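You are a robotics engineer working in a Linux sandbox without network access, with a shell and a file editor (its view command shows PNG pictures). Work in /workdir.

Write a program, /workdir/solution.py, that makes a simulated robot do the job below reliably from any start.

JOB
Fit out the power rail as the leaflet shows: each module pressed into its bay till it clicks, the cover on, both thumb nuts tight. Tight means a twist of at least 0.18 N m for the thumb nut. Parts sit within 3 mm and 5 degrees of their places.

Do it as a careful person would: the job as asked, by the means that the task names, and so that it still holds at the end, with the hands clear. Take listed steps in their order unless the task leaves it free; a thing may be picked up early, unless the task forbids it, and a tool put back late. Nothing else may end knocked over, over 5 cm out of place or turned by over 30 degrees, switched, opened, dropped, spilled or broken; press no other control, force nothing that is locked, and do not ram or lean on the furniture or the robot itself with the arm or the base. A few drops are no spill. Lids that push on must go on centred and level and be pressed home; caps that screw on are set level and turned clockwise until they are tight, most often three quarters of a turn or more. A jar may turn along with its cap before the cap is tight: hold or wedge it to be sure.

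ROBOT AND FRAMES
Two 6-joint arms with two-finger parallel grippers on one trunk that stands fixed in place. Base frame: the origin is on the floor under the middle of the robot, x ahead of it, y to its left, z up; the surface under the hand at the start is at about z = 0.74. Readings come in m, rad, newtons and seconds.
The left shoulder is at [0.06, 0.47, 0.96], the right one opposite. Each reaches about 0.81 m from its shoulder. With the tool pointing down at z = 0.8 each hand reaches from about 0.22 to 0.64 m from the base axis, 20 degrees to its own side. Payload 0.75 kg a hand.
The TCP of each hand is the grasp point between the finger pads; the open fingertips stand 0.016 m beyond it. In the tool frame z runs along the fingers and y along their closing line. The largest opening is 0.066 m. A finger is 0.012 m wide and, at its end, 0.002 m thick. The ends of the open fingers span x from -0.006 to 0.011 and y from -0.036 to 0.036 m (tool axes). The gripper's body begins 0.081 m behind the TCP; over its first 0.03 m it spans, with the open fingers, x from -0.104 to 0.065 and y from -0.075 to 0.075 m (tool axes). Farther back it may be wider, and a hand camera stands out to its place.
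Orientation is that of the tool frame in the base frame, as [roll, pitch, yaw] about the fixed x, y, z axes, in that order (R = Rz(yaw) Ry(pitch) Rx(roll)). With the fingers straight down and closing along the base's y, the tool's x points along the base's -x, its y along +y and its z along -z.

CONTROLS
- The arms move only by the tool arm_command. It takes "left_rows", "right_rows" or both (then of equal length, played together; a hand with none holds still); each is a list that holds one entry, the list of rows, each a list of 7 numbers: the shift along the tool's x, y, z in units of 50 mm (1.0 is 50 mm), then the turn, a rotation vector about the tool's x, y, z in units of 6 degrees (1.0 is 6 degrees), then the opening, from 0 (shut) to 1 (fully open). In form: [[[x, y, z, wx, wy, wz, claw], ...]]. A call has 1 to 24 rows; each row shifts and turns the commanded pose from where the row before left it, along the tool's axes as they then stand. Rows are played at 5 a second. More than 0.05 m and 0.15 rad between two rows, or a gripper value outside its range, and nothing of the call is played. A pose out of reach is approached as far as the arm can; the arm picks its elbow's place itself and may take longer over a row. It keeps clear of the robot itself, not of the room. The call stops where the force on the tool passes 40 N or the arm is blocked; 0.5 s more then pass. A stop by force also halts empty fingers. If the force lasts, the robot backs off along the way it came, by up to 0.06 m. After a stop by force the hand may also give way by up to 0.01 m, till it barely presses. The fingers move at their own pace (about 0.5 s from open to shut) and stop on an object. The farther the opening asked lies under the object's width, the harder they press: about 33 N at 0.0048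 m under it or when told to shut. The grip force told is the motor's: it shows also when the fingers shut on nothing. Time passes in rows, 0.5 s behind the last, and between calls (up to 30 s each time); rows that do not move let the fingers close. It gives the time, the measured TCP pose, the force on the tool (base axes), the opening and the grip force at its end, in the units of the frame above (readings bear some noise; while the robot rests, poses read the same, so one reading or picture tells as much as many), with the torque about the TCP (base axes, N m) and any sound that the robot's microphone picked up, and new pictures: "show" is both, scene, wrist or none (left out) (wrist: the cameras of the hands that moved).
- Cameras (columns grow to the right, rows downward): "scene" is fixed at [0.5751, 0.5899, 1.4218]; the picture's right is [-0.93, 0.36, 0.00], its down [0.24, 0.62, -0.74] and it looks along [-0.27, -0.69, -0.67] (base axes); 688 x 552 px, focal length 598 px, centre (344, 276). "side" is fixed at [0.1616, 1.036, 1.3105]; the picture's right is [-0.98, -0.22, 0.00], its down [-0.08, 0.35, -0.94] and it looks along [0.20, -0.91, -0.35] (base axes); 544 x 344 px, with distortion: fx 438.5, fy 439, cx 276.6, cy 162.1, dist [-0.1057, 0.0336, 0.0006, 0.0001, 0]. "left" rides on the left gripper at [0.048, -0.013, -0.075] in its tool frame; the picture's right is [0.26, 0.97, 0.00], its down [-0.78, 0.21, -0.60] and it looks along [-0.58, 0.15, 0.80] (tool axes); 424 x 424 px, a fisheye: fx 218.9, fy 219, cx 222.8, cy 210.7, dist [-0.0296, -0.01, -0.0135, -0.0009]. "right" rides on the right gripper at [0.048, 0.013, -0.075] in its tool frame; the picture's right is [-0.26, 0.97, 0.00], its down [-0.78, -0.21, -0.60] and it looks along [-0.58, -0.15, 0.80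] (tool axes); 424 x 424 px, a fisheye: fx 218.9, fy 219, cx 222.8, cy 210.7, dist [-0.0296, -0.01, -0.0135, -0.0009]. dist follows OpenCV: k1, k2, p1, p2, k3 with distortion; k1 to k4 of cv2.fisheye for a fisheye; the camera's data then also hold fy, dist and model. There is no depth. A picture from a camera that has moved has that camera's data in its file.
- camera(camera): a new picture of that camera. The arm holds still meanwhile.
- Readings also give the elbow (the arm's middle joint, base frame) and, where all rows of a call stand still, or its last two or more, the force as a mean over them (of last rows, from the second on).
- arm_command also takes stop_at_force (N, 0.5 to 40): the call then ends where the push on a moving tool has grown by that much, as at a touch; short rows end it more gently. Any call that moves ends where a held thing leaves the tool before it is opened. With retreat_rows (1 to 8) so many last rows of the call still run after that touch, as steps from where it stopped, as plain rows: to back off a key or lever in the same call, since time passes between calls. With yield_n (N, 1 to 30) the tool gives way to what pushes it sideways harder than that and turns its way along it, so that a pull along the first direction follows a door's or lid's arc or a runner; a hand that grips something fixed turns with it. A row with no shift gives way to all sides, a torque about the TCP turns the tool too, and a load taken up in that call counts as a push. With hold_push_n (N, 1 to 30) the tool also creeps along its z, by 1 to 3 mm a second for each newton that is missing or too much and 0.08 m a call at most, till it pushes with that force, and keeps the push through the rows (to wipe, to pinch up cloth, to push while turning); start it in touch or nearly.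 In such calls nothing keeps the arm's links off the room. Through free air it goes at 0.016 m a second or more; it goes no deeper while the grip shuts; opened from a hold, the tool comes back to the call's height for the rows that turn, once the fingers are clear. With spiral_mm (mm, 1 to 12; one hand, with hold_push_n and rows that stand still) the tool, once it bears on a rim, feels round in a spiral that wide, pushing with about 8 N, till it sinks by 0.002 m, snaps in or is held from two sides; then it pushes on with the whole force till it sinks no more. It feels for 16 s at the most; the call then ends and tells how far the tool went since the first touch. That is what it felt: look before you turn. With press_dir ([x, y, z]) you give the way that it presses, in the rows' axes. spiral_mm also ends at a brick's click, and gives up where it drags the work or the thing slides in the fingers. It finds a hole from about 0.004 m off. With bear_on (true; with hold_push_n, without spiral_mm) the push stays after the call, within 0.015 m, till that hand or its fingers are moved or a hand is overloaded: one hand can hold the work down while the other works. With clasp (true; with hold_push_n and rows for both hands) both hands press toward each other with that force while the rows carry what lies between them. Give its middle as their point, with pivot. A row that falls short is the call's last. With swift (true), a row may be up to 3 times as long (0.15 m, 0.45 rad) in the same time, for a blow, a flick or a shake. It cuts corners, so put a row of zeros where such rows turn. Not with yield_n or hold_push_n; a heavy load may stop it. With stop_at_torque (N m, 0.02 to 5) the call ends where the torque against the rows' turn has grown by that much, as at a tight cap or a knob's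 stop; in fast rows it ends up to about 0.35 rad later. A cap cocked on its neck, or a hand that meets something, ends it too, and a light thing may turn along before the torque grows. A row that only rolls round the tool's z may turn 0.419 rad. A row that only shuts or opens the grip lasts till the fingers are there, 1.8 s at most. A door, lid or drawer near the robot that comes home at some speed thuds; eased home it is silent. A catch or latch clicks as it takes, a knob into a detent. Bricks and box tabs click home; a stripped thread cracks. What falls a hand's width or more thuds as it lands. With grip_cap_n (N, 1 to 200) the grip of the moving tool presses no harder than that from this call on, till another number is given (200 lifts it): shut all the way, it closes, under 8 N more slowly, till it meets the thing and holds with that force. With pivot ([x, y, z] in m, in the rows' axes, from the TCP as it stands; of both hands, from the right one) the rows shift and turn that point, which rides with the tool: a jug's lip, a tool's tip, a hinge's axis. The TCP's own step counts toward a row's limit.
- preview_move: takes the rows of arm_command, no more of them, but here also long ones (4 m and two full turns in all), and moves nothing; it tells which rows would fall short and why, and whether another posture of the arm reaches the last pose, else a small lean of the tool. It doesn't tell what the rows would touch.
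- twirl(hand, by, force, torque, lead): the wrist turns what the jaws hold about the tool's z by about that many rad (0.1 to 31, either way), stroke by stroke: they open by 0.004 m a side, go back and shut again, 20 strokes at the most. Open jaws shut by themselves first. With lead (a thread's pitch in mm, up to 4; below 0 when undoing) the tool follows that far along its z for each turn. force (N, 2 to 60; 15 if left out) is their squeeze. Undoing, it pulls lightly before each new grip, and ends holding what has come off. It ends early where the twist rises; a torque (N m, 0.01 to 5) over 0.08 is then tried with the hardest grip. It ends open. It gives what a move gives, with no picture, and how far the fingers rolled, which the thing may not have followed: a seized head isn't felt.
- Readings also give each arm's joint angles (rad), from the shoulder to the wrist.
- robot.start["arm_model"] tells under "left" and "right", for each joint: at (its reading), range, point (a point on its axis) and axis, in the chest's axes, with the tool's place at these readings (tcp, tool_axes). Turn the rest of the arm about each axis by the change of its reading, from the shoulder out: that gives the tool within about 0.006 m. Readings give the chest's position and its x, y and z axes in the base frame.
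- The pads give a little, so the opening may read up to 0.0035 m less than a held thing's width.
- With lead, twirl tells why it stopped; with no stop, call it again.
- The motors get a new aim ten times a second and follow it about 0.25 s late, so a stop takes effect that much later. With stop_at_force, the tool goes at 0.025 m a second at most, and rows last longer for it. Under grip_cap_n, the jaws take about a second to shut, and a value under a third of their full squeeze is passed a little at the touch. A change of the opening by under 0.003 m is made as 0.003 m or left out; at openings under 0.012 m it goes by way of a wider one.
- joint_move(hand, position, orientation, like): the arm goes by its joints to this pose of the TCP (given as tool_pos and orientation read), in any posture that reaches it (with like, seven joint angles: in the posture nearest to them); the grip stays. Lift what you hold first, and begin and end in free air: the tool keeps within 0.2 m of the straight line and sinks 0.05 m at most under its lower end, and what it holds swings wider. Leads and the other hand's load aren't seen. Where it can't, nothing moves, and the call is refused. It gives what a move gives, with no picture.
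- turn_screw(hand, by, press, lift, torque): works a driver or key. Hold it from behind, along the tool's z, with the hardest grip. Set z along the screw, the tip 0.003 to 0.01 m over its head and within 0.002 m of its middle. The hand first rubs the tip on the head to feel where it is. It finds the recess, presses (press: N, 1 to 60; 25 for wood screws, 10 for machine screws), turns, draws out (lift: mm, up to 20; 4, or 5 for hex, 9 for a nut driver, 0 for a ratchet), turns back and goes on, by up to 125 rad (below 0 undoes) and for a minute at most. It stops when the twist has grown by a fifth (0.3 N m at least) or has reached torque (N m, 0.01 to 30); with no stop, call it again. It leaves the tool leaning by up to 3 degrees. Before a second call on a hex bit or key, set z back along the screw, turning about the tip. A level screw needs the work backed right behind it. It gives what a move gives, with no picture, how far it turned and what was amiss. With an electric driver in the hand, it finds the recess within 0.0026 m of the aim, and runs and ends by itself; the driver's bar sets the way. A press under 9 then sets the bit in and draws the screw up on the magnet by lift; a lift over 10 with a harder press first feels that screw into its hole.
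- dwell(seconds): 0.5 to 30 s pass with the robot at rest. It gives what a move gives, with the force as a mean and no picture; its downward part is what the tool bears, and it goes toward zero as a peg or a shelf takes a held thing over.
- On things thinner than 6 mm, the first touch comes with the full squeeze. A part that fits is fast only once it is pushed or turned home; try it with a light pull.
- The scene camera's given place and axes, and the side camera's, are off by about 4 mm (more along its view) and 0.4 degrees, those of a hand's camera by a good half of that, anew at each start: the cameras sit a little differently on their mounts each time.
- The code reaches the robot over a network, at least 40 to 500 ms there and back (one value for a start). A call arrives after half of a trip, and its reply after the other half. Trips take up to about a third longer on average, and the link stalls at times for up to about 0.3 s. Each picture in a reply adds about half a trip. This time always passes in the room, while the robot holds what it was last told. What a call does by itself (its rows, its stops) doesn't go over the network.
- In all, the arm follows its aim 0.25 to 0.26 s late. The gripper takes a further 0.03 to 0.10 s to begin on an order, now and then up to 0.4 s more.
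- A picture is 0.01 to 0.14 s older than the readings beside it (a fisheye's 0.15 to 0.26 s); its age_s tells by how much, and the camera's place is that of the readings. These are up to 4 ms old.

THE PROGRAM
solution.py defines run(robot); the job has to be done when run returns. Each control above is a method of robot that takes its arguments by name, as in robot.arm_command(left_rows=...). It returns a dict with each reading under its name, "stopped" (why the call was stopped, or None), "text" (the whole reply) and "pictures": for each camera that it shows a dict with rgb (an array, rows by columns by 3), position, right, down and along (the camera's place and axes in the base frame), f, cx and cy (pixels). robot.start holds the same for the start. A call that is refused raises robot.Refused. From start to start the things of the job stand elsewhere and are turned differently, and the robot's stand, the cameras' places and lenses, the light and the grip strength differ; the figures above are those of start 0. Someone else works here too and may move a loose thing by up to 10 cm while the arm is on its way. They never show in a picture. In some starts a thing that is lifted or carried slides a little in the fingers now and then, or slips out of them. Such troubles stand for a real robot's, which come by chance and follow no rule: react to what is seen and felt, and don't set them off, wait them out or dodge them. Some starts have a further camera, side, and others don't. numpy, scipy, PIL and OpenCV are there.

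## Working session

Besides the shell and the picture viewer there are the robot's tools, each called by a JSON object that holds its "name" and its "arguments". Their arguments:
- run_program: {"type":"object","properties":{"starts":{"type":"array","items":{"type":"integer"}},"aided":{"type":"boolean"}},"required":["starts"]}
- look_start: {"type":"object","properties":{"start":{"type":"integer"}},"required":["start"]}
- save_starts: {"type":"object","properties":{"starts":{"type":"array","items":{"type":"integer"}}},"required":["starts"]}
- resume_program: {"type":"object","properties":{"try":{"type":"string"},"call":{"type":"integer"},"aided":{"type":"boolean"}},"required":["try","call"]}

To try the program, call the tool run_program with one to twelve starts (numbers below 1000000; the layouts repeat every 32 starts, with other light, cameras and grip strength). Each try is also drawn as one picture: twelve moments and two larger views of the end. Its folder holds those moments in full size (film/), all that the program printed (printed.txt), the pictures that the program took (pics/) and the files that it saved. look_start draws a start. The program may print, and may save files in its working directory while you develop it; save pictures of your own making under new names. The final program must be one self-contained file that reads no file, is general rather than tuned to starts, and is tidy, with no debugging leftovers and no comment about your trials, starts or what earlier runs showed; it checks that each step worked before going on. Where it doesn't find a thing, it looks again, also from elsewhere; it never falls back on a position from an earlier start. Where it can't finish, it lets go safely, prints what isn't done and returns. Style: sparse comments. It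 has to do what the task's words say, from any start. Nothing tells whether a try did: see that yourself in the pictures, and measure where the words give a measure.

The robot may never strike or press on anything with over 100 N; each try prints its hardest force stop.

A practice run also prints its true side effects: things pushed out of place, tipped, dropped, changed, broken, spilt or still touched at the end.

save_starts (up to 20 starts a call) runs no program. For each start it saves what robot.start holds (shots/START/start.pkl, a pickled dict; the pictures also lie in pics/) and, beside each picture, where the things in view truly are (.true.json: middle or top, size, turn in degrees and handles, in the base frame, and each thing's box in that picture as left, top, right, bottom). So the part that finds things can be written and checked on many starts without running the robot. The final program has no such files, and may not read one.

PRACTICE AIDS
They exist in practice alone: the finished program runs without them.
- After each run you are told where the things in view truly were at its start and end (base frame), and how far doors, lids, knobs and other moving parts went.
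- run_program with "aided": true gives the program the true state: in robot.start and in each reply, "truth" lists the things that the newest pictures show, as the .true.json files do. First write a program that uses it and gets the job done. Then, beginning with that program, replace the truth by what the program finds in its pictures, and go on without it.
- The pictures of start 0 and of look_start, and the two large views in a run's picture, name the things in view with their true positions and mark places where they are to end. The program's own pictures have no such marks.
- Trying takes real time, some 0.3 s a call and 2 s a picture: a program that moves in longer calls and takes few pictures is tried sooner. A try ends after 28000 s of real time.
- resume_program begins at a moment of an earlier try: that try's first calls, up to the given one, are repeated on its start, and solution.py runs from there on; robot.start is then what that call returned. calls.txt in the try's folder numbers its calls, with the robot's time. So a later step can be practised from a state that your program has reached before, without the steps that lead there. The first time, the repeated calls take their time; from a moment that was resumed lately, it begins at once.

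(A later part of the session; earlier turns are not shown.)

```bash
cd /workdir && cat src/00_head.py src/10_kin.py src/20_cam.py
```

```text
"""Fits out the power rail: four modules, the cover and two thumb nuts."""
import itertools
import math

import cv2
import numpy as np
from scipy.optimize import least_squares
from scipy.spatial.transform import Rotation

X, Y, Z = np.eye(3)
MM = 0.001
DEG = math.pi / 180
SIDES = (-1, 1)
random = np.random.default_rng(0)


class Trouble(Exception):
    """A step did not work."""


# ---------------------------------------------------------------- poses (4 x 4, single or stacked)

def norm(v):
    return np.linalg.norm(v, axis=-1)


def unit(v):
    return v / norm(v)[..., None]


def rot(vector):
    vector = np.asarray(vector, float)
    return Rotation.from_rotvec(vector.reshape(-1, 3)).as_matrix().reshape(*vector.shape, 3)


def spin(axis, angle):
    return rot(np.multiply.outer(angle, axis))


def rotvec(T):
    return Rotation.from_matrix(T[..., :3, :3].reshape(-1, 3, 3)).as_rotvec().reshape(*T.shape[:-2], 3)


def pose(position=(0, 0, 0), axes=np.eye(3)):
    T = np.zeros(np.broadcast_shapes(np.shape(position)[:-1], axes.shape[:-2]) + (4, 4))
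    T[..., :3, :3], T[..., :3, 3], T[..., 3, 3] = axes, position, 1
    return T


def place(T):
    return T[..., :3, 3]


def inv(T):
    back = T[..., :3, :3].swapaxes(-1, -2)
    return pose(-(back @ T[..., :3, 3:])[..., 0], back)


def apply(T, points):
    points = np.asarray(points, float)
    return points @ T[..., :3, :3].swapaxes(-1, -2) + (place(T) if points.ndim == 1 else place(T)[..., None, :])


def shifted(T, by):
    return pose(place(T) + by, T[..., :3, :3])


def turned(T, vector, about):
    return pose(about, rot(vector)) @ shifted(T, -about)


def nudged(T, step):
    return pose(place(T) + step[..., :3], rot(step[..., 3:]) @ T[..., :3, :3])


def offset(T, origin):
    return np.concatenate([place(T) - place(origin), rotvec(T @ inv(origin))], -1)


def apart(A, B):
    step = offset(A, B)
    return norm(step[..., :3]), norm(step[..., 3:])


def between(A, B, shares):
    return nudged(A, np.multiply.outer(shares, offset(B, A)))


def leeway(shift, turn):
    return np.array([shift * MM] * 3 + [turn * DEG] * 3)


def tool_axes(heading, lean):
    """Fingers point down and lean towards the heading; the camera is on the rear side."""
    return spin(Z, heading) @ spin(Y, math.pi - lean)


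def tilt(T):
    return np.arccos(np.clip(T[..., 2, 2], -1, 1))


# ---------------------------------------------------------------- arm geometry

class Chain:
    """Closed-form kinematics. Angles: swing, shoulder, elbow, forearm roll, wrist pitch, tool roll."""

    JOINTS = [0, 1, 3, 4, 5, 6]

    def __init__(self, start, side):
        model = start["arm_model"][side]
        points, axes, at, ranges = (np.array(model[key])[self.JOINTS] for key in ("point", "axis", "at", "range"))
        self.shoulder = points[1] + start["chest position"]
        upper, fore, hand = points[2] - points[1], points[4] - points[2], model["tcp"] - points[4]
        self.upper, self.fore, self.hand = norm(upper), norm(fore), norm(hand)
        self.crank = math.acos(upper[2] / self.upper) - at[1]
        self.sign = np.sign([axes[0, 2], 1, 1, axes[3] @ fore, 1, axes[5] @ hand])
        self.limits = np.sort(ranges * self.sign[:, None]).T

    def forward(self, q):
        swing, shoulder, elbow, twist, pitch, roll = np.moveaxis(q, -1, 0)
        R = spin(Z, swing)
        point = self.shoulder + (R @ spin(Y, shoulder + self.crank))[..., 2] * self.upper
        R = R @ spin(Y, shoulder + elbow)
        point = point + R[..., 2] * self.fore
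        R = R @ spin(Z, twist) @ spin(Y, pitch) @ spin(Z, roll)
        return pose(point + R[..., 2] * self.hand, R)

    def wrist(self, T):
        """The wrist's place as seen from the shoulder."""
        return place(T) - T[..., :3, 2] * self.hand - self.shoulder

    def inverse(self, T):
        w = self.wrist(T)
        cosine = (norm(w) ** 2 - self.upper ** 2 - self.fore ** 2) / (2 * self.upper * self.fore)
        bend = np.arccos(np.clip(cosine, -1, 1))
        lift = np.arctan2(self.fore * np.sin(bend), self.upper + self.fore * np.cos(bend))
        swing = np.arctan2(w[..., 1], w[..., 0])
        slope = np.arctan2(norm(w[..., :2]), w[..., 2]) - lift
        M = (spin(Z, swing) @ spin(Y, slope + bend)).swapaxes(-1, -2) @ T[..., :3, :3]
        return np.stack([swing, slope - self.crank, bend + self.crank, np.arctan2(M[..., 1, 2], M[..., 0, 2]),
                         tilt(M), np.arctan2(M[..., 2, 1], -M[..., 2, 0])], -1)

    def jacobian(self, q):
        return offset(self.forward(q + 1e-6 * np.eye(6)), self.forward(q)).T / 1e-6


# ---------------------------------------------------------------- pictures

ANY = np.zeros(3)
LIGHT = np.ones(3) / 3
DARK = -LIGHT
WARM = np.array([0.7, 0.0, -0.7])


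def sample(image, pixels):
    flat = np.asarray(pixels, np.float32).reshape(-1, 2)
    grid = np.zeros(((len(flat) // 1024 + 1) * 1024, 2), np.float32)
    grid[:len(flat)] = flat
    values = cv2.remap(image, grid.reshape(-1, 1024, 2), None, cv2.INTER_LINEAR)
    return values.reshape(-1, *image.shape[2:])[:len(flat)].reshape(pixels.shape[:-1] + image.shape[2:])


class Picture:
    """A picture of a hand's fisheye camera. The mask tells which pixels show the room."""

    DIRECTIONS = 12

    def __init__(self, shot):
        self.rgb = cv2.GaussianBlur(np.asarray(shot["rgb"], np.float32), (0, 0), 0.6)
        self.focal = np.array([shot["f"], shot["fy"]], float)
        self.centre = np.array([shot["cx"], shot["cy"]], float)
        self.lens = [*shot["dist"][3::-1], 1.0]
        axes = np.array([shot["right"], shot["down"], shot["along"]], float).T
        self.T = pose(shot["position"], Rotation.from_matrix(axes).as_matrix())
        self.mask = np.zeros(self.rgb.shape[:2], np.uint8)
        self.mask[3:-3, 3:-3] = 255
        self.maps = {}

    def pixels(self, points):
        """Pixels of points in the camera's own frame."""
        r = np.hypot(points[..., 0], points[..., 1]) + 1e-12
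        angle = np.minimum(np.arctan2(r, points[..., 2]), 1.35)
        return points[..., :2] * (angle * np.polyval(self.lens, angle ** 2) / r)[..., None] * self.focal + self.centre

    def project(self, points):
        return self.pixels(apply(inv(self.T), points))

    def blank(self, solid):
        """Takes a convex solid, given by its points, out of the mask."""
        hull = cv2.convexHull(np.round(self.project(solid)).astype(np.int32))
        cv2.fillConvexPoly(self.mask, hull, 0)
        cv2.polylines(self.mask, [hull], True, 0, 7)

    def shows(self, points):
        own = apply(inv(self.T), points)
        return (sample(self.mask, self.pixels(own)) > 250) & (own[..., 2] > 0.47 * norm(own))

    def visible(self, shape, T, others=()):
        """The edge points of a shape at T that this picture shows."""
        eye = apply(inv(T), place(self.T))
        edges = shape.outline(eye)
        edges = edges[self.shows(apply(T, edges[:, 0]))]
        edges = edges[~shape.hides(edges[:, 0], eye, -0.25 * MM)]
        for other in others:
            points = apply(inv(other.T) @ T, edges[:, 0])
            edges = edges[~other.shape.hides(points, apply(inv(other.T), place(self.T)), 0.5 * MM)]
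        return edges

    def trace(self, edges, T):
        """Pixels of the edge points and their inward normals in the picture."""
        seen = inv(self.T) @ T
        at = self.pixels(apply(seen, edges[:, 0]))
        along, inward = (self.pixels(apply(seen, edges[:, 0] + 1e-4 * edges[:, k])) - at for k in (1, 2))
        normal = unit(along + 1e-12)[..., ::-1] * [1, -1]
        return at, normal * np.where((normal * inward).sum(-1) < 0, -1, 1)[..., None]

    def steps(self, at, normal, cue, reach):
        """Distance to the best colour step along each normal, and how far it can be trusted."""
        pitch = 0.5 if reach < 5 else 1.0
        t = np.arange(-reach - 2 * pitch, reach + 2.1 * pitch, pitch)
        line = at[:, None] + t[:, None] * normal[:, None]
        aside = (normal[:, ::-1] * [1.2, -1.2])[:, None]
        profile = sum(sample(self.rgb, line + k * aside) for k in (-1, 0, 1)) / 3
        level = profile.mean(1, keepdims=True)
        level = 0.5 * level + 0.5 * level.mean(2, keepdims=True) + 15
        slope = (profile[:, 2:] - profile[:, :-2]) / (2 * pitch * level)
        response = np.where(cue.any(1)[:, None], (slope * cue[:, None]).sum(2), np.sqrt((slope ** 2).mean(2)))
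        left, mid, right = response[:, :-2], response[:, 1:-1], response[:, 2:]
        t = t[2:-2]
        merit = ((mid > left) & (mid >= right)) * np.sqrt(np.clip(mid, 0, 0.25)) * np.exp(-(t / reach) ** 2)
        best = np.arange(len(at)), merit.argmax(1)
        fraction = 0.5 * (left - right)[best] / np.minimum((left - 2 * mid + right)[best], -1e-9)
        trust = (merit[best] > 0) * np.clip((mid[best] - 0.01) / 0.04, 0, 1)
        return t[best[1]] + pitch * np.clip(fraction, -1, 1), trust

    def equations(self, edges, T, reach):
        """How a small shift and turn of T moves the edges, and how far they should move."""
        at, normal = self.trace(edges, T)
        points = apply(T, edges[:, 0])
        pull = np.stack([((self.project(points + 1e-5 * e) - at) * normal).sum(1) / 1e-5 for e in (X, Y, Z)], 1)
        return np.hstack([pull, np.cross(points - place(T), pull)]), *self.steps(at, normal, edges[:, 3], reach)

    def edge_map(self, spread):
        """For each direction, how near each pixel is to an edge that runs that way."""
        if spread not in self.maps:
            soft = np.log(cv2.GaussianBlur(self.rgb, (0, 0), 0.6) + 15)
            gx, gy = (cv2.Sobel(soft, -1, *order, scale=1 / 8) for order in ((1, 0), (0, 1)))
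            xx, yy, xy = (gx * gx).mean(2), (gy * gy).mean(2), (gx * gy).mean(2)
            angle, size = 0.5 * np.arctan2(2 * xy, xx - yy), np.sqrt(xx + yy)
            grid = np.stack(np.meshgrid(*(np.arange(n) for n in size.shape[::-1])), -1)
            across = np.stack([np.cos(angle), np.sin(angle)], -1)
            crest = (size >= sample(size, grid + across)) & (size >= sample(size, grid - across)) & (self.mask > 0)
            layers = []
            for a in np.arange(self.DIRECTIONS) * math.pi / self.DIRECTIONS:
                near = [cv2.distanceTransform(np.uint8(~(crest & (size > least) & (np.cos(2 * (angle - a)) > 0.85))),
                                              cv2.DIST_L2, 3) for least in (0.018, 0.05)]
                layer = np.exp(-0.5 * (np.minimum(near, 99) / spread) ** 2).mean(0)
                layers.append(layer - 0.7 * cv2.GaussianBlur(layer, (0, 0), 8))
            self.maps[spread] = np.stack(layers)
        return self.maps[spread]

    def rate(self, shape, edges, poses, spread):
        """A rough measure of how well the edge points at each of many poses match, and how many count."""
        at, normal = self.trace(edges, poses)
        counts = self.shows(apply(poses, edges[:, 0]))
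        counts &= ~shape.hides(edges[:, 0], apply(inv(poses), place(self.T))[:, None], -0.25 * MM)
        way = np.round(np.arctan2(normal[..., 1], normal[..., 0]) / math.pi * self.DIRECTIONS).astype(int)
        u, v = np.moveaxis(np.clip(np.round(at).astype(int), 0, np.array(self.mask.shape[::-1]) - 1), -1, 0)
        return np.stack([(self.edge_map(spread)[way % self.DIRECTIONS, v, u] * counts).sum(1), counts.sum(1)])
```

```bash
cd /workdir && cat src/30_fit.py src/40_parts.py
```

```text
# ---------------------------------------------------------------- fitting shapes to pictures

class Shape:
    """Edges to look for and solids that block the view, given in mm and kept in m.

    An edge point holds its place, its direction, the way to its inner side and the colour step going inward."""

    def __init__(self, spacing):
        self.spacing = spacing
        self.edges = np.zeros((0, 4, 3))
        self.boxes = []
        self.barrels = []

    def add(self, points, along, inward, cue):
        rows = np.stack(np.broadcast_arrays(points * MM, along, inward, cue), 1)
        self.edges = np.concatenate([self.edges, rows])

    def line(self, a, b, inward=Z, cue=ANY, trim=1.0):
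        a, b = np.array(a, float), np.array(b, float)
        length = norm(b - a) - 2 * trim
        count = max(1, int(length / self.spacing))
        self.add(a + np.outer(trim + (np.arange(count) + 0.5) / count * length, unit(b - a)), unit(b - a), inward, cue)

    def rectangle(self, centre, half_u, half_v, cue=ANY, trim=1.0, v=Y):
        centre = np.array(centre, float)
        for k in SIDES:
            self.line(centre + k * half_v * v - half_u * X, centre + k * half_v * v + half_u * X, -k * v, cue, trim)
            self.line(centre + k * half_u * X - half_v * v, centre + k * half_u * X + half_v * v, -k * X, cue, trim)

    def circle(self, centre, radius, cue=ANY, count=12):
        out = spin(Z, np.arange(count) * 2 * math.pi / count)[..., 0]
        self.add(centre + radius * out, np.cross(Z, out), -out, cue)

    def box(self, corner, opposite):
        self.boxes.append(np.sort([corner, opposite], 0) * MM)

    def barrel(self, foot, radius, height):
        self.barrels.append((np.array(foot) * MM, radius * MM, height * MM))

    def joined(self, *others):
        """This shape together with others, each given with its place."""
        whole = Shape(self.spacing)
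        for shape, at in ((self, np.zeros(3)), *others):
            whole.edges = np.concatenate([whole.edges, shape.edges + np.outer([1, 0, 0, 0], at)])
            whole.boxes += [box + at for box in shape.boxes]
            whole.barrels += [(foot + at, radius, height) for foot, radius, height in shape.barrels]
        return whole

    def solids(self):
        """The corner points of each solid."""
        ring = spin(Z, np.arange(12) * math.pi / 6)[..., 0]
        return ([np.array(list(itertools.product(*box.T))) for box in self.boxes]
                + [np.vstack([foot + ring * radius, foot + ring * radius + Z * height])
                   for foot, radius, height in self.barrels])

    def outline(self, eye):
        """All edge points, with the flanks of the round pieces as seen from the eye."""
        rows = [self.edges]
        for foot, radius, height in self.barrels:
            to = (eye - foot)[:2]
            half = math.acos(min(1, radius / (norm(to) + 1e-9)))
            for out in spin(Z, math.atan2(to[1], to[0]) + half * np.array(SIDES))[..., 0]:
                rows.append([[foot + out * radius + Z * z, Z, -out, ANY] for z in np.arange(1.5 * MM, height - MM, 2 * MM)])
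        return np.concatenate(rows)

    def hides(self, points, eye, margin):
        """Which of the points this shape hides from the eye, all in its own frame."""
        ray = eye - points + 1e-12
        hidden = np.zeros(ray.shape[:-1], bool)
        for low, high in self.boxes:
            a, b = (low - margin - points) / ray, (high + margin - points) / ray
            near, far = np.minimum(a, b).max(-1), np.maximum(a, b).min(-1)
            hidden |= (near < far) & (far > 0) & (near < 1)
        for foot, radius, height in self.barrels:
            p, square = points - foot, norm(ray[..., :2]) ** 2
            middle = -(p[..., :2] * ray[..., :2]).sum(-1) / square
            half = np.sqrt(np.maximum(middle ** 2 - (norm(p[..., :2]) ** 2 - (radius + margin) ** 2) / square, 0))
            a, b = (-margin - p[..., 2]) / ray[..., 2], (height + margin - p[..., 2]) / ray[..., 2]
            near, far = np.maximum(middle - half, np.minimum(a, b)), np.minimum(middle + half, np.maximum(a, b))
            hidden |= (near < far) & (far > 0) & (near < 1)
        return hidden


class Fit:
    """A pose, the share of the edge points that agree with it, their number and the information they give."""

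    def __init__(self, T, score=0.0, count=0, info=np.zeros((6, 6))):
        self.T, self.score, self.count, self.info = T, score, count, info


def refine(pictures, shape, T, slack, others=(), reaches=(6, 4, 3, 3, 2, 2, 1.5)):
    """Moves T till the shape's edges lie on those of the pictures. Slack is how far it may well be off."""
    stiff = np.diag(1 / np.square(slack))
    fit = Fit(T)
    for k, reach in enumerate(reaches):
        if k % 3 == 0:
            seen = [(picture, picture.visible(shape, fit.T, others)) for picture in pictures]
        rows = [picture.equations(edges, fit.T, reach) for picture, edges in seen if len(edges)]
        if not rows:
            return Fit(T)
        J, distance, trust = (np.concatenate(part) for part in zip(*rows))
        step, drift = np.zeros(6), offset(fit.T, T)
        for _ in range(4):
            weight = trust / (1 + ((distance - J @ step) / (0.3 * reach)) ** 2) ** 2 / (0.5 + 0.15 * reach) ** 2
            info = (J.T * weight) @ J
            step = np.linalg.solve(info + stiff, (J.T * weight) @ distance - stiff @ drift)
        agree = trust * np.exp(-0.5 * ((distance - J @ step) / 0.6) ** 2)
        fit = Fit(nudged(fit.T, step), agree.sum() / (len(agree) + 5), len(agree), info)
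    return fit


def search(pictures, shape, guesses, scatter, others=(), spreads=(4, 3, 2), finalists=6):
    """The best fit near any of many guessed poses. Scatter is how far the nearest guess may be off."""
    edges = shape.edges[random.permutation(len(shape.edges))[:130]]
    for k, spread in enumerate(spreads):
        if k:
            parents = guesses[random.integers(0, random.integers(1, min(len(guesses), 240) + 1, 1500))]
            guesses = np.concatenate([guesses[:60], nudged(parents, random.normal(size=(1500, 6)) * scatter / k)])
        batches = np.array_split(guesses, len(guesses) // 1000 + 1)
        match, count = sum(np.hstack([p.rate(shape, edges, batch, spread) for batch in batches]) for p in pictures)
        guesses = guesses[np.argsort(-match / (count + 0.5 * count.max() + 1))]
    fits = []
    while len(guesses) and len(fits) < finalists:
        fits.append(refine(pictures, shape, guesses[0], 4 * scatter, others))
        guesses = guesses[norm(offset(guesses, guesses[0]) / scatter) > 2.5]
    return max(fits, key=lambda fit: fit.score * fit.count / (fit.count + 20))


# ---------------------------------------------------------------- the kit
# Each part has its origin in the middle of its underside, x along the rail to the right and y to the back.

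ORDER = ("red", "white", "white", "blue")
BAYS = (-76.5, -25.5, 25.5, 76.5)
STUDS = (-124.0, 124.0)
FLOOR, RIM, BLOCK, STUD_TOP = 8.0, 34.0, 46.0, 63.0
MODULE_TOP, COVER_TOP, NUT_TOP = 46.6, 8.0, 16.0
BOARD_AT, COVER_AT = np.array([0, -60, 0]) * MM, np.array([0, -118, 12]) * MM
TABLE, BOARD_TOP = 0.74, 0.75


def rail_shape():
    shape = Shape(4)
    shape.rectangle((0, 0, RIM), 142, 29, trim=7)
    shape.rectangle((0, -29, 17), 100, 6, DARK, v=Z)
    for k in SIDES:
        shape.box((-142, k * 22.9, 0), (142, k * 29, RIM))
        shape.box((k * 99.4, -29, 0), (k * 142, 29, RIM))
        shape.box((k * 108.5, -21.8, RIM), (k * 139.5, 21.8, BLOCK))
        shape.rectangle((k * 124, 0, BLOCK), 15.5, 21.8, trim=3)
        shape.barrel((k * 124, 0, BLOCK), 3, STUD_TOP - BLOCK)
    for x in BAYS:
        shape.box((x + 22.9, -29, 0), (x + 28.1, 29, RIM))
        shape.line((x - 22, -22.9, RIM), (x + 22, -22.9, RIM), Y, DARK)
        shape.line((x - 4, 25.9, RIM), (x + 4, 25.9, RIM), -Y, DARK, 0)
        for k in SIDES:
            shape.line((x + k * 22.9, -22, RIM), (x + k * 22.9, 22, RIM), -k * X, DARK)
            shape.line((x + k * 4, 22.9, RIM), (x + k * 22.9, 22.9, RIM), -Y, DARK)
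            shape.line((x + k * 3.7, 23, RIM), (x + k * 3.7, 26, RIM), -k * X, DARK)
            for y in (-11, 0, 11):
                shape.line((x - 10, y + k * 1.7, 8.4), (x + 10, y + k * 1.7, 8.4), -k * Y, WARM)
    return shape


def cover_shape():
    shape = Shape(5)
    shape.rectangle((0, 0, 0), 142, 29, DARK, 7)
    shape.rectangle((0, 0, COVER_TOP), 142, 29, trim=7)
    for k in SIDES:
        shape.box((-142, k * 20.15, 0), (142, k * 29, COVER_TOP))
        shape.box((k * 96.65, -29, 0), (k * 142, 29, COVER_TOP))
        shape.circle((k * 124, 0, COVER_TOP), 3.5)
    for x in BAYS:
        shape.box((x + 20.15, -29, 0), (x + 30.85, 29, COVER_TOP))
        shape.rectangle((x, 0, 0), 20.15, 20.15, LIGHT, 2)
        shape.rectangle((x, 0, COVER_TOP), 20.15, 20.15, trim=2)
    return shape


def board_shape():
    shape = Shape(9)
    shape.rectangle((0, 0, 0), 305.5, 100.7, -WARM, 4)
    return shape


def module_shape(colour):
    """A module without its rib."""
    shape = Shape(3.5)
    for half, low, high in ((22.5, 0, 37.8), (19.4, 37.8, MODULE_TOP)):
        shape.box((-half, -half, low), (half, half, high))
        shape.rectangle((0, 0, high), half, half, trim=2)
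        for i, k in itertools.product(SIDES, SIDES):
            shape.line((i * half, k * half, low), (i * half, k * half, high), X)
    shape.rectangle((0, 0, 0), 22.5, 22.5, trim=2)
    if colour == "red":
        shape.rectangle((0, 0, MODULE_TOP + 0.7), 9, 13, np.array([-1.0, 0.3, 0.3]))
    for k in SIDES:
        if colour == "white":
            shape.circle((k * 9.5, 0, MODULE_TOP), 2.5, DARK, 10)
        if colour == "blue":
            shape.rectangle((0, k * 7.5, MODULE_TOP), 5.5, 2.5, np.array([0.0, 0.0, -1.0]), 0)
    return shape


def rib_shape():
    shape = Shape(1.2)
    shape.box((-3.1, 22.5, 0), (3.1, 25, 22))
    shape.box((-22.5, -22.5, 0), (22.5, 22.5, 37.8))
    shape.rectangle((0, 25, 11), 3.1, 11, trim=0.3, v=Z)
    shape.rectangle((0, 22.5, 11), 3.1, 11, trim=0.3, v=Z)
    return shape


def nut_shape():
    shape = Shape(2)
    for radius, low, high in ((8, 0, 4), (13, 4, NUT_TOP)):
        shape.barrel((0, 0, low), radius, high - low)
        shape.circle((0, 0, low), radius, count=3 * radius)
    shape.circle((0, 0, NUT_TOP), 13, count=39)
    for z in (0, NUT_TOP):
        shape.circle((0, 0, z), 3.15, DARK, 14)
    return shape


RAIL, COVER, BOARD, RIB, NUT = rail_shape(), cover_shape(), board_shape(), rib_shape(), nut_shape()
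MODULES = {colour: module_shape(colour) for colour in ORDER}
KIT = RAIL.joined((COVER, COVER_AT), (BOARD, BOARD_AT))


# ---------------------------------------------------------------- the hand

def taper(near, far, steps, across=3):
    """Points on a solid between two cross-sections, each (x from, x to, y from, y to, z) in mm."""
    points = []
    for x0, x1, y0, y1, z in np.linspace(near, far, steps):
        points += itertools.product(np.linspace(x0, x1, across), (y0, y1), [z])
    return np.array(points) * MM


PAD = np.array([3, 0, 9]) * MM
TIP = np.array([3, 0, 17]) * MM
WIDEST = 66 * MM
BLADE = taper((-2, 8.5, 0, 2, 17), (-21, 19, 5, 24.5, -37), 8)
KNUCKLE = taper((-21, 23, 5, 26, -36), (-26, 30, 6, 26, -66), 3)
BODY = [taper((-30, 30, -76, 76, -68), (-30, 30, -76, 76, -102), 2),
        taper((-30, 30, -35, 35, -68), (-30, 30, -35, 35, -102), 2),
        taper((38, 65, -30, 30, -62), (38, 65, -30, 30, -95), 2),
        taper((38, 65, -10, 10, -62), (38, 65, -10, 10, -95), 2),
        taper((-112, -30, -23, 23, -82), (-112, -30, -23, 23, -135), 2, 5),
        taper((-35, 35, -35, 35, -130), (-35, 35, -35, 35, -235), 4)]


def both_fingers(points, gap):
    return [(points + Y * gap / 2) * [1, k, 1] for k in SIDES]


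def finger_shape(gap):
    shape = Shape(2)
    for k in SIDES:
        y = gap / 2 / MM
        shape.line((-1.9, k * (y + 0.2), 15.6), (-23.6, k * (y + 6.1), -44.4), X, DARK)
        shape.line((8, k * (y + 2.1), 17.6), (15.7, k * (y + 17), -19.4), -X, DARK)
        shape.line((0, k * (y + 0.2), 17.2), (7, k * (y + 0.2), 17.2), -Z, DARK, 0.4)
    return shape
```

```bash
cd /workdir && cat src/50_arm.py src/60_terrain.py
```

```text
# ---------------------------------------------------------------- moving an arm

class Arm:
    """One arm. The poses it takes and tells are true ones: the errors of its readings are taken out."""

    STRETCH = 0.597
    STILL = np.array([0.5, 0.5, 0.8, 2.5, 2.0, 3.0]) * 1e-3

    def __init__(self, robot, side):
        self.robot, self.side = robot, side
        self.outward = 1 if side == "left" else -1
        self.chain = Chain(robot.start, side)
        self.reply = robot.start
        self.command = self.reading()
        self.claw = min(self.gap / WIDEST, 1.0)
        self.errors = np.zeros(6)
        self.told_mount = inv(self.command) @ Picture(robot.start["pictures"][side]).T
        self.mount = self.told_mount
        # How far each joint rests from its aim after moving up and after moving down its range.
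        self.lag = np.array([[-2.5, -6, -8, -4, 1, -3], [2.5, 36, 2, 3, 8, 4]]) * 1e-3
        self.load = self.grip = None

    def reading(self):
        axes = Rotation.from_euler("xyz", self.reply[self.side + "_orientation"]).as_matrix()
        return pose(self.reply[self.side + "_tool_pos"], axes)

    @property
    def T(self):
        return self.chain.forward(self.chain.inverse(self.reading()) + self.errors)

    @property
    def gap(self):
        return self.reply[self.side + "_finger_gap"]

    @property
    def force(self):
        return np.array(self.reply.get(self.side + "_mean force", self.reply[self.side + "_contact_force"]))

    def angles(self, T):
        return self.chain.inverse(T) - self.errors

    def strain(self, T):
        """Zero for a comfortable pose, infinite for one that is out of reach."""
        q = self.angles(T)
        stretch = norm(self.chain.wrist(T))
        margin = np.minimum(q - self.chain.limits[0], self.chain.limits[1] - q).min(-1)
        ahead = self.chain.wrist(T)[..., 0]
        possible = (stretch < self.STRETCH - 0.004) & (stretch > 0.2) & (margin > 0.04) & (q[..., 4] > 0.3) & (ahead > 0.1)
        effort = (np.maximum(stretch - 0.56, 0) / 0.04) ** 2 + np.maximum(0.6 - q[..., 4], 0) + np.maximum(0.25 - margin, 0)
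        return np.where(possible, effort, np.inf)

    def within_reach(self, T):
        wrist = self.chain.wrist(T)
        spare = np.sqrt(np.maximum(self.STRETCH ** 2 - wrist[..., 2] ** 2, 0)) - norm(wrist[..., :2])
        return shifted(T, unit(wrist * [1, 1, 0]) * np.minimum(spare, 0)[..., None])

    def lag_scale(self, T):
        """The shoulder's friction grows with the arm's overhang."""
        scale = np.ones((2, 6))
        scale[1, 1] = norm((place(T) - self.chain.shoulder)[:2]) / 0.6
        return scale

    def send(self, aims, rest=1, **options):
        """Plays commanded poses as they are. Tells whether the call ran to its end."""
        rows = []
        for aim in aims:
            distance, angle = apart(aim, self.command)
            count = max(1, math.ceil(distance / 0.048), math.ceil(angle / 0.145))
            for point in between(self.command, aim, np.arange(1, count + 1) / count):
                step = inv(self.command) @ point
                rows.append([*(place(step) / 0.05).tolist(), *(rotvec(step) / (6 * DEG)).tolist(), self.claw])
                self.command = point
        rows += [[0.0] * 6 + [self.claw]] * rest
        self.heard = ""
        for first in range(0, len(rows), 24):
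            self.reply = self.robot.arm_command(**{self.side + "_rows": [rows[first:first + 24]]}, **options)
            self.heard += self.reply["text"]
            if self.reply["stopped"]:
                self.command = self.reading()
                return False
        return True

    def follow(self, path, free=True, **options):
        """Goes through true poses, aiming past each by the joints' friction."""
        q, aim = self.chain.inverse(self.reading()), self.chain.inverse(self.command)
        began, falling, aims = q, np.zeros(6, int), []
        for T in self.within_reach(np.reshape(path, (-1, 4, 4))):
            goal = self.angles(T)
            moves = np.abs(goal - q) > self.STILL
            falling = np.where(moves, goal < q, falling)
            aim = np.where(moves, goal - np.choose(falling, self.lag * self.lag_scale(T)), aim)
            q = np.where(moves, goal, q)
            aims.append(self.chain.forward(aim))
        if not self.send(aims, **options):
            return False
        if free:
            now = self.chain.inverse(self.reading())
            scale = self.lag_scale(self.T)
            surprise = now - aim - np.choose(falling, self.lag * scale)
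            if np.abs(surprise).max() > 0.04:
                self.command = self.chain.forward(aim + surprise)
            else:
                for joint in np.flatnonzero(q != began):
                    self.lag[falling[joint], joint] += 0.5 * surprise[joint] / scale[falling[joint], joint]
        return True

    def line(self, A, B, step=12 * MM):
        distance, angle = apart(A, B)
        count = max(1, math.ceil(distance / step), math.ceil(angle / 0.12))
        return between(A, B, np.arange(1, count + 1) / count)

    def sweep(self, A, B):
        """From A to B by the joints, never lower than the straight line."""
        a, b = self.chain.inverse(A), self.chain.inverse(B)
        count = max(1, math.ceil(np.abs(b - a).max() / 0.12), math.ceil(apart(A, B)[0] / 0.035))
        shares = np.arange(1, count + 1) / count
        path = self.chain.forward(a + np.outer(shares, b - a))
        path[:, 2, 3] = np.maximum(path[:, 2, 3], A[2, 3] + shares * (B[2, 3] - A[2, 3]))
        return self.within_reach(path)

    def go(self, T, step=12 * MM, **options):
        return self.follow(self.line(self.T, T, step), **options)

    def settle(self, T, tolerance=0.7 * MM, tries=3):
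        """Corrects the last millimetres. The wrist moves in jerks, so it is left alone where it can be."""
        for _ in range(tries):
            miss = offset(T, self.T)
            if norm(miss[3:]) > 0.6 * DEG:
                self.go(T)
            elif norm(miss[:3]) > tolerance:
                q = self.chain.inverse(self.T)
                q[:3] += np.linalg.solve(self.chain.jacobian(q)[:3, :3], miss[:3])
                self.follow(self.chain.forward(q))

    def open(self, gap):
        self.claw = float(np.clip(gap / WIDEST, 0, 1))
        self.send([], rest=3)

    def shoot(self):
        """A new picture, with its true place and with the fingers masked."""
        picture = Picture(self.robot.camera(camera=self.side)["pictures"][self.side])
        picture.angles = self.chain.inverse(picture.T @ inv(self.told_mount))
        picture.tool = self.chain.forward(picture.angles + self.errors)
        picture.T = picture.tool @ self.mount
        for solid in both_fingers(BLADE, self.gap) + both_fingers(KNUCKLE, self.gap):
            picture.blank(apply(picture.tool, solid))
        picture.mask[370:] = 0
        return picture

    def find_mount(self):
        """Finds where the camera really sits from where it sees the open fingers."""
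        picture = Picture(self.robot.camera(camera=self.side)["pictures"][self.side])
        picture.T = self.told_mount
        guesses = nudged(np.eye(4), random.normal(size=(1500, 6)) * leeway(2.5, 0.15))
        fit = search([picture], finger_shape(self.gap), guesses, leeway(1, 0.05), finalists=3)
        if fit.score > 0.5:
            self.mount = inv(fit.T) @ self.told_mount


# ---------------------------------------------------------------- things and the room between them

class Thing:
    def __init__(self, name, shape, T):
        self.name, self.shape, self.T = name, shape, T


class Terrain:
    """A height map of the table with what stands on it."""

    CELL = 2 * MM
    CORNER = np.array([0.0, -0.8])
    SIZE = (500, 800)

    def __init__(self, board, things):
        cells = np.stack(np.meshgrid(*(np.arange(n) for n in self.SIZE), [0], indexing="ij"), -1)[:, :, 0]
        along, back, _ = np.moveaxis(apply(inv(board), cells * self.CELL + [*self.CORNER, 0]), -1, 0)
        along = np.abs(along)
        leaflet = np.clip(1.4 * (back - 0.142 + 0.1 * along), 0, 0.28) * (along < 0.26)
        neighbours = np.where(along > 0.45, 0.12, 0.03) * (along > 0.385)
        height = np.maximum(np.maximum(leaflet, neighbours), 0.01 * ((along < 0.31) & (np.abs(back) < 0.105)))
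        self.height = np.float32(board[2, 3] - 0.01 + np.where(back < -0.175, -0.02, height))
        for thing in things:
            for solid in thing.shape.solids():
                corners = apply(thing.T, solid)
                patch = np.zeros(self.SIZE, np.uint8)
                cv2.fillConvexPoly(patch, cv2.convexHull(self.cells(corners)[:, ::-1]), 1)
                self.height = np.maximum(self.height, patch * np.float32(corners[:, 2].max()))
        self.grown = {}

    def cells(self, points):
        cells = np.round((points[..., :2] - self.CORNER) / self.CELL).astype(np.int32)
        return np.clip(cells, 0, np.array(self.SIZE, np.int32) - 1)

    def level(self, points, margin):
        """The highest level within the margin of each point; with a margin below zero, the lowest."""
        radius = round(margin / self.CELL)
        if radius not in self.grown:
            disc = cv2.getStructuringElement(cv2.MORPH_ELLIPSE, (2 * abs(radius) + 1,) * 2)
            self.grown[radius] = (cv2.dilate if radius > 0 else cv2.erode)(self.height, disc)
        cells = self.cells(points)
        return self.grown[radius][cells[..., 0], cells[..., 1]]

    def headroom(self, points, margin):
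        return (points[..., 2] - self.level(points, margin)).min(-1)

    def clears(self, tools, gap, aside=0.0, above=0.0):
        """Whether the hand at each pose stays clear, with so much more to spare sideways and below."""
        blades = np.vstack(both_fingers(BLADE, gap))
        body = np.vstack(both_fingers(KNUCKLE, gap) + BODY)
        return ((self.headroom(apply(tools, blades), 2 * MM + aside) > 1.5 * MM + above)
                & (self.headroom(apply(tools, body), 6 * MM + aside) > 4 * MM + above))

    def open_between(self, eyes, target, keep_off):
        along = np.linspace(0, 1, 30)[:, None]
        near = target + unit(eyes - target) * keep_off
        return self.headroom(near[:, None] + along * (eyes - near)[:, None], 2 * MM) > 0
```

```bash
cd /workdir && cat src/70_bench.py lib.py dev.py build.sh exp/s1.py
```

```text
# ---------------------------------------------------------------- finding things

class Part(Thing):
    """A loose part. Modules carry a tally of the evidence that their rib is on the side they are thought to have it."""

    TINTS = {"red": (1, -1, 0), "blue": (-1, 0, 1), "white": (0, 0, 1), "nut": (0, 1, -1)}

    def __init__(self, kind):
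        super().__init__("thumb nut" if kind == "nut" else kind + " module", MODULES.get(kind, NUT), None)
        self.kind = kind
        self.width = (26 if kind == "nut" else 45) * MM
        self.middle = Z * (10 if kind == "nut" else 23) * MM
        self.rib = 0.0
        self.fitted = False

    @property
    def centre(self):
        return apply(self.T, self.middle)

    def poses(self, centres, axes):
        return pose(centres - axes @ self.middle, axes)


FACES = rot(np.array([0 * X, X, -X, Y, -Y, 2 * X]) * math.pi / 2)
QUARTERS = spin(Z, np.arange(4) * math.pi / 2)


def tint_peaks(pictures, part, board, height, others):
    """Places at this height whose colour stands out like the part's, the clearest first."""
    cell = 4 * MM
    grid = np.stack(np.meshgrid(np.arange(-0.46, 0.46, cell), np.arange(-0.2, 0.24, cell), [0.0]), -1)[:, :, 0]
    points = apply(board, grid) * [1, 1, 0] + Z * height
    size = part.width / cell
    layers = []
    for picture in pictures:
        tint = sample(np.log(picture.rgb + 10) @ np.float32(Part.TINTS[part.kind]), picture.project(points))
        shown = picture.shows(points) & (norm(points - place(picture.T)) < 0.42)
        for other in others:
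            shown &= ~other.shape.hides(apply(inv(other.T), points), apply(inv(other.T), place(picture.T)), MM)
        if shown.any():
            tint = np.uint8(np.clip((tint - np.median(tint[shown])) * 60 + 128, 0, 255))
            around = cv2.medianBlur(np.where(shown, tint, np.uint8(128)), 2 * int(1.1 * size) + 1)
            layers.append(np.where(shown, (tint.astype(np.float32) - around) / 60, np.nan))
    seen = np.isfinite(layers).sum(0)
    response = np.nansum(np.clip(layers, -0.2, 0.7), 0) / (seen + 0.5)
    response = cv2.GaussianBlur(np.float32(response), (0, 0), 0.25 * size)
    crest = (response >= cv2.dilate(response, np.ones((2 * int(0.5 * size) + 1,) * 2))) & (response > 0.04)
    return points[crest][np.argsort(-response[crest])]


def tint_contrast(pictures, part, T):
    """How much the part's colour stands out where it is thought to be."""
    ring = spin(Z, np.arange(16) * math.pi / 8)[..., 0] * part.width
    centre, contrasts = apply(T, part.middle), []
    for picture in pictures:
        across = np.cross(ring, unit(centre - place(picture.T)))
        inner, outer = centre + 0.35 * across, centre + 1.3 * part.width * unit(across)
        tint = np.log(picture.rgb + 10) @ np.float32(Part.TINTS[part.kind])
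        inner, outer = (sample(tint, picture.project(p))[picture.shows(p)] for p in (inner, outer))
        if len(inner) > 5 and len(outer) > 3:
            contrasts.append(np.percentile(inner, 70) - np.median(outer))
    return np.median(contrasts) if contrasts else 0.0


def best_face(pictures, part, fit, others):
    """Tries the poses that look much like the fitted one."""
    turns = (QUARTERS[:2, None] @ FACES).reshape(-1, 3, 3) if part.kind != "nut" else FACES[[0, 5]]
    rivals = part.poses(apply(fit.T, part.middle), fit.T[:3, :3] @ turns.swapaxes(1, 2))
    rivals = np.concatenate([rivals, part.poses(apply(fit.T, part.middle), fit.T[:3, :3] @ turns)])
    fits = [refine(pictures, part.shape, T, leeway(4, 8), others, (4, 3, 2, 1.5)) for T in rivals]
    return max(fits, key=lambda fit: fit.score + 0.03 * fit.T[2, 2])


def find_pose(pictures, part, centre, others):
    """The pose of a part whose middle is within about a centimetre of the given place."""
    count = 5000
    faces = FACES[np.maximum(random.integers(-6, 6, count), 0)]
    axes = rot(random.normal(size=(count, 3)) * [0.17, 0.17, 0]) @ spin(Z, random.uniform(0, 2 * math.pi, count)) @ faces
    guesses = part.poses(centre + random.normal(size=(count, 3)) * 0.13 * part.width, axes)
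    fit = search(pictures, part.shape, guesses, leeway(1.5, 4 if part.kind != "nut" else 8), others)
    return best_face(pictures, part, fit, others)


class Bench:
    """The two arms and what they know of the table."""

    def __init__(self, robot):
        self.arms = [Arm(robot, side) for side in ("left", "right")]
        self.rail = self.cover = self.board = None
        self.parts = []

    def things(self, *without):
        held = [arm.load for arm in self.arms]
        return [thing for thing in (self.rail, self.cover, *self.parts)
                if thing.T is not None and thing not in without and thing not in held]

    def terrain(self, *without):
        return Terrain(self.board, self.things(*without))

    def travel(self, arm, goal):
        """Goes to a pose over everything, as low as is safe."""
        terrain, here, goal = self.terrain(), arm.T, arm.within_reach(goal)
        gap = max(arm.gap, arm.claw * WIDEST)
        for lift in np.arange(0, 0.3, 0.012):
            level = min(here[2, 3], goal[2, 3]) + lift
            up, over = (arm.within_reach(shifted(T, Z * max(level - T[2, 3], 0))) for T in (here, goal))
            path = arm.sweep(up, over)
            check = np.concatenate([[up], path, nudged(path[:-1], offset(path[1:], path[:-1]) / 2)])
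            clear = terrain.clears(check, gap, 12 * MM, 12 * MM).all()
            if clear and arm.load:
                corners = apply(check @ arm.grip, np.vstack(arm.load.shape.solids()))
                clear = terrain.headroom(corners, 20 * MM).min() > 14 * MM
            if clear:
                break
        else:
            raise Trouble(f"the {arm.side} hand has no clear way")
        rise = [*arm.line(here, up, 25 * MM), up] if apart(here, up)[0] > MM else []
        sink = [over, *arm.line(over, goal, 18 * MM)] if apart(over, goal)[0] > MM else []
        if not arm.follow([*rise, *path, *sink]):
            raise Trouble(f"the {arm.side} hand was stopped on its way")

    def park(self, arm):
        rest = pose([0.30, 0.40 * arm.outward, 0.97], tool_axes(0, 0))
        if apart(arm.T, rest)[0] > 0.03:
            self.travel(arm, rest)

    def take_turn(self, arm):
        """Gets the other arm out of the way."""
        self.park(self.other(arm))

    def other(self, arm):
        return self.arms[arm is self.arms[0]]

    def vantage(self, arm, target, distance, heading, lean, without=()):
        """A pose that shows the target from about this distance and way, or None."""
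        headings, leans, distances = np.meshgrid(np.arange(-180, 180, 10) * DEG, np.arange(-20, 66, 7.5) * DEG,
                                                 distance * np.array([1, 1.25, 1.6]))
        headings, leans, distances = headings.ravel(), leans.ravel(), distances.ravel()
        axes = tool_axes(headings, leans)
        eyes = target - axes @ unit(Z - 0.12 * X) * distances[:, None]
        tools = pose(eyes - axes @ place(arm.mount), axes)
        terrain = self.terrain()
        cost = (0.3 * arm.strain(tools) + 1 - np.cos(headings - heading) + 2 * (leans - lean) ** 2
                + 0.5 * (distances / distance - 1))
        cost[~terrain.clears(tools, WIDEST, 12 * MM, 15 * MM)] = np.inf
        cost[~self.terrain(*without).open_between(eyes, target, 15 * MM)] = np.inf
        return tools[cost.argmin()] if np.isfinite(cost.min()) else None

    # ------------------------------------------------------------ the first look round

    def first_sight(self, arm):
        """Finds the kit in a picture, with the arm's errors still unknown."""
        for y, lean in ((0.17, 30), (0.2, 42), (0.14, 18)):
            arm.follow(arm.sweep(arm.T, pose([0.36, y * arm.outward, 0.99], tool_axes(0, lean * DEG))))
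            picture = arm.shoot()
            count = 30000
            kits = pose(random.normal(size=(count, 3)) * [0.06, 0.075, 0.003] + [0.56, -0.03, BOARD_TOP],
                        spin(Z, random.normal(size=count) * 0.06 - math.pi / 2))
            if self.rail:
                kits = nudged(self.rail.T, random.normal(size=(count, 6)) * [0.02, 0.02, 0.003, 0, 0, 0.03])
            tools = arm.chain.forward(picture.angles + random.normal(size=(count, 6)) * [0.6, 0.6, 1, 2.5, 2, 2.5] * DEG)
            fit = search([picture], KIT, picture.tool @ inv(tools) @ kits, leeway(3, 1), spreads=(6, 4, 3, 2), finalists=10)
            if fit.score > 0.45 and fit.count > 200:
                return picture, fit
        raise Trouble("the rail is not in sight")

    def calibrate(self, sights):
        """Finds the joints' errors and the kit's place that explain all sights of the kit."""
        arm, picture, fit = sights[0]
        kit = pose([*place(fit.T)[:2], BOARD_TOP], spin(Z, math.atan2(fit.T[1, 0], fit.T[0, 0])))
        slack = np.concatenate([[0.1, 0.1, 2 * MM, 0.002, 0.002, 0.3]] + [leeway(1e3 * 2.5 * DEG, 2.5)] * 2)
        weights = []
        for _, picture, fit in sights:
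            spread = np.linalg.inv(fit.info + 1e-3 * np.eye(6)) + np.diag(leeway(0.7, 0.2) ** 2)
            weights.append(np.linalg.cholesky(np.linalg.inv(spread)).T)

        def misfit(x):
            errors = dict(zip(self.arms, x[6:].reshape(2, 6)))
            rows = [x / slack]
            for (arm, picture, fit), weight in zip(sights, weights):
                camera = arm.chain.forward(picture.angles + errors[arm]) @ arm.mount
                rows.append(weight @ offset(picture.T @ inv(camera) @ nudged(kit, x[:6]), fit.T))
            return np.concatenate(rows)

        x = least_squares(misfit, np.zeros(18), x_scale=slack, loss="soft_l1", f_scale=2).x
        for arm, errors in zip(self.arms, x[6:].reshape(2, 6)):
            arm.errors = errors
        kit = nudged(kit, x[:6])
        self.rail, self.board = Thing("rail", RAIL, kit), kit @ pose(BOARD_AT)
        self.cover = Thing("cover", COVER, kit @ pose(COVER_AT))

    def survey(self):
        sights = []
        for arm in self.arms:
            arm.open(WIDEST)
            arm.find_mount()
        for arm in self.arms:
            sights.append((arm, *self.first_sight(arm)))
            self.calibrate(sights)
        for arm in self.arms[::-1]:
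            self.take_turn(arm)
            for along, back, distance, heading, lean in ((0.08, 0.03, 0.2, 0, 35), (0.22, 0.03, 0.25, -70, 20),
                                                         (0.25, -0.05, 0.25, -20, 0), (0.25, 0.06, 0.25, 35, 25)):
                target = apply(self.board, [-arm.outward * along, back, 0.05])
                view = self.vantage(arm, target, distance, arm.outward * heading * DEG, lean * DEG, [self.rail])
                if view is None:
                    continue
                self.travel(arm, view)
                picture = arm.shoot()
                fit = self.find_kit(picture, KIT, 2.0 / sum(sight[0] is arm for sight in sights))
                if fit.score > 0.5:
                    sights.append((arm, picture, fit))
                    self.calibrate(sights)
        for _, picture, fit in sights:
            picture.T = self.rail.T @ inv(fit.T) @ picture.T
        pictures = [picture for _, picture, _ in sights]
        for kind in (*ORDER, "nut", "nut"):
            self.parts.append(Part(kind))
            self.discover(self.parts[-1], pictures)

    def find_kit(self, picture, shape, doubt):
        """Fits the rail, or more of the kit, to a picture from a camera that may be so many degrees off."""
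        errors = nudged(picture.tool, random.normal(size=(3000, 6)) * leeway(1.5 * doubt, doubt))
        return search([picture], shape, errors @ inv(picture.tool) @ self.rail.T, leeway(1.5, 0.6), finalists=4)

    def discover(self, part, pictures, heights=(0.0,)):
        """Looks for a part anywhere in the pictures. Tells whether it was found."""
        others = self.things(part)
        for height in heights:
            level = self.board[2, 3] + part.middle[2] + height
            for centre in tint_peaks(pictures, part, self.board, level, others)[:6]:
                near = sorted((p for p in pictures if p.shows(centre)), key=lambda p: norm(place(p.T) - centre))[:3]
                fit = find_pose(near, part, centre, others)
                contrast = tint_contrast(near, part, fit.T)
                print(part.name, "candidate", centre.round(3), len(near), round(fit.score, 2), fit.count, round(contrast, 2),
                      apply(fit.T, part.middle).round(4), round(tilt(fit.T) / DEG), round(math.atan2(fit.T[1, 0], fit.T[0, 0]) / DEG))  # DEV
                if fit.score > 0.35 and contrast > 0.08:
                    part.T, part.rib = fit.T, 0.0
                    return True
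        return False
import glob,json,pickle,sys,time,os
for _f in sorted(glob.glob('/workdir/src/*.py')): exec(compile(open(_f).read(),_f,'exec'))
from mont import mont
np.set_printoptions(precision=2,suppress=True,linewidth=200)
U=np.array([1e3]*3+[1/DEG]*3)
def loadpic(f):
    d=json.load(open(f.replace('.png','.json'))); d['rgb']=cv2.imread(f)[:,:,::-1].copy(); return d
def logpics(run):
    return [e for e in pickle.load(open(run+'/log.pkl','rb')) if e['tag'].startswith('pic')]
def read(r,h): return pose(r[h+'_tool_pos'],Rotation.from_euler('xyz',r[h+'_orientation']).as_matrix())
class O:
    def __init__(s,shape,T): s.shape,s.T=shape,T
def draw(p,items,scale=2,crop=None,others=(),gamma=1,mask=True):
    im=cv2.resize(np.uint8(255*(p.rgb[:,:,::-1].clip(0,255)/255)**gamma),None,fx=scale,fy=scale,interpolation=cv2.INTER_CUBIC)
    if mask: cv2.drawContours(im,cv2.findContours(cv2.resize(p.mask,None,fx=scale,fy=scale,interpolation=0),cv2.RETR_LIST,cv2.CHAIN_APPROX_SIMPLE)[0],-1,(0,160,255),1)
    for sh,T in items:
        e=p.visible(sh,T,[O(*o) for o in items if o[1] is not T]+list(others))
        if not len(e): continue
        at,n=p.trace(e,T); off,st=p.steps(at,n,e[:,3],2)
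        for a,o,s in zip(at,off,st):
            c=(0,255,0) if abs(o)<0.7 and s>0.3 else (255,0,255)
            cv2.circle(im,tuple(np.round(((a+0.5)*scale-0.5)*16).astype(int)),16,c,-1,cv2.LINE_AA,4)
    if crop is not None:
        u,v,r=crop; im=cv2.getRectSubPix(im,(int(2*r*scale),)*2,(float(u*scale),float(v*scale)))
    return im
def bundle(build,g,free,obs,reaches=(5,4,3,3,2,2,2,1.5,1.5),slack=[.02]*3+[.1]*3):
    """obs: [picture,T,key,others]; build(g,key) -> shape with the same number of points"""
    g=dict(g); n=len(free)
    for reach in reaches:
        blocks=[]; cache={}
        for p,T,key,others in obs:
            if key not in cache: cache[key]=build(g,key),[build({**g,k:g[k]+0.02},key) for k in free]
            sh,shs=cache[key]
            eye=apply(inv(T),place(p.T)); al=sh.outline(eye); e=p.visible(sh,T,others)
            ix=[int(np.argmin(np.abs(al-r).sum((1,2)))) for r in e]
            J,off,tr=p.equations(e,T,reach)
            def dd(s):
                o=s.outline(eye)
                return (((o[ix][:,0]-e[:,0])@T[:3,:3].T)*J[:,:3]).sum(1)/0.02 if len(o)==len(al) else np.zeros(len(e))
            blocks.append((J,np.stack([dd(s) for s in shs],1),off,tr))
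        dg=np.zeros(n); dp=[np.zeros(6) for _ in obs]
        for it in range(4):
            A=np.eye(n)/4; b=np.zeros(n); keep=[]; res=[]
            for (J,Jg,off,tr),d in zip(blocks,dp):
                miss=off-J@d-Jg@dg; w=tr/(1+(miss/(0.4*reach))**2)**2; res.append(miss[tr>.5])
                Hpp=np.linalg.inv((J.T*w)@J+np.diag(1/np.square(slack))); Hpg=(J.T*w)@Jg; bp=(J.T*w)@off
                A+=(Jg.T*w)@Jg-Hpg.T@Hpp@Hpg; b+=(Jg.T*w)@off-Hpg.T@Hpp@bp; keep.append((Hpp,Hpg,bp))
            dg=np.linalg.solve(A,b); dp=[H@(bp-Hg@dg) for H,Hg,bp in keep]
        for k,d in zip(free,dg): g[k]+=d
        for o,d in zip(obs,dp): o[1]=nudged(o[1],d)
    sd=np.sqrt(np.diag(np.linalg.inv(A)))*.4
    print('median miss',np.median(np.abs(np.concatenate(res))))
    print(', '.join(f'{k}={g[k]:.2f}({s:.2f})' for k,s in zip(free,sd)))
    return g
class End(BaseException): pass
class Replay:
    class Refused(Exception): pass
    def __init__(s,run,verbose=False):
        s.log=pickle.load(open(f'/workdir/runs/{run}/log.pkl','rb')); s.i=0; s.start=s.fat(s.log[0][2])
    @staticmethod
    def fat(r):
        r=dict(r); r['pictures']={k:{**p,'rgb':cv2.imdecode(p['rgb'],1)} for k,p in r['pictures'].items()}; return r
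    def __getattr__(s,name):
        if name.startswith('__'): raise AttributeError(name)
        def call(**kw):
            if name=='camera':
                while s.i+1<len(s.log) and s.log[s.i+1][0]!='camera': s.i+=1
            if s.i+1>=len(s.log): raise End()
            if s.log[s.i+1][0]!=name: return s.fat([e for e in s.log[:s.i+1] if e[0]!='camera'][-1][2])
            s.i+=1; return s.fat(s.log[s.i][2])
        return call
def truth(start):
    th={}
    for f in glob.glob(f'/workdir/shots/{start%32}/pics/*.true.json'):
        for t in json.load(open(f))['things']: th[(t['name'],tuple(t['centre']))]=t
    return list(th.values())


# ---- development harness
import pickle, time, traceback, os
np.set_printoptions(precision=2, suppress=True, linewidth=200)
U = np.array([1e3] * 3 + [1 / DEG] * 3)
class Recorder:
    def __init__(s, robot):
        s.robot, s.start, s.Refused, s.log, s.t = robot, robot.start, robot.Refused, [], time.time()
        s.log.append(('start', {}, s.slim(robot.start))); s.inside = 0
    def slim(s, r):
        r = dict(r)
        r['pictures'] = {k: {**p, 'rgb': cv2.imencode('.png', np.asarray(p['rgb']))[1]} for k, p in r.get('pictures', {}).items() if k in ('left', 'right')}
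        return r
    def __getattr__(s, name):
        if name.startswith('__'): raise AttributeError(name)
        def call(**kw):
            t = time.time(); r = getattr(s.robot, name)(**kw); s.inside += time.time() - t
            s.log.append((name, kw, s.slim(r)))
            if r.get('stopped'): print(f'  [{len(s.log)-1}] STOP', r['stopped'][:150])
            for l in r.get('text', '').split('\n'):
                if any(w in l for w in ('sound', 'click', 'thud', 'crack', 'heard')): print(f'  [{len(s.log)-1}] TEXT', l[:150])
            return r
        return call
_run = run
def run(robot):
    global REC
    REC = Recorder(robot)
    try: _run(REC)
    except Exception: traceback.print_exc(file=__import__('sys').stdout)
    print('calls', len(REC.log) - 1, 'pictures', sum(e[0] == 'camera' for e in REC.log), 'real', round(time.time() - REC.t), 'in calls', round(REC.inside), 'clock', [e[2]['clock'] for e in REC.log if 'clock' in e[2]][-1])
    pickle.dump(REC.log, open('log.pkl', 'wb'))
#!/bin/bash
# build.sh [experiment]  : dev build;  build.sh final : final build
cd /workdir
if [ "$1" = final ]; then cat src/*.py | python3 strip.py > solution.py; else cat src/*.py $1 dev.py > solution.py; fi
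python3 -m py_compile solution.py && wc -l solution.py
def run(robot):
    print(os.path.exists('/workdir/lib.py'), os.getcwd())
    b = Bench(robot)
    cal = Bench.calibrate
    def c(self, sights):
        arm, p, f = sights[-1]
        print('sight', arm.side, round(f.score, 2), f.count, offset(f.T, self.rail.T) * U if self.rail else '')
        cal(self, sights)
    Bench.calibrate = c
    b.survey()
    print(place(b.rail.T) * 1e3, rotvec(b.rail.T) / DEG, [a.errors / DEG for a in b.arms], [place(a.mount) * 1e3 for a in b.arms])
```

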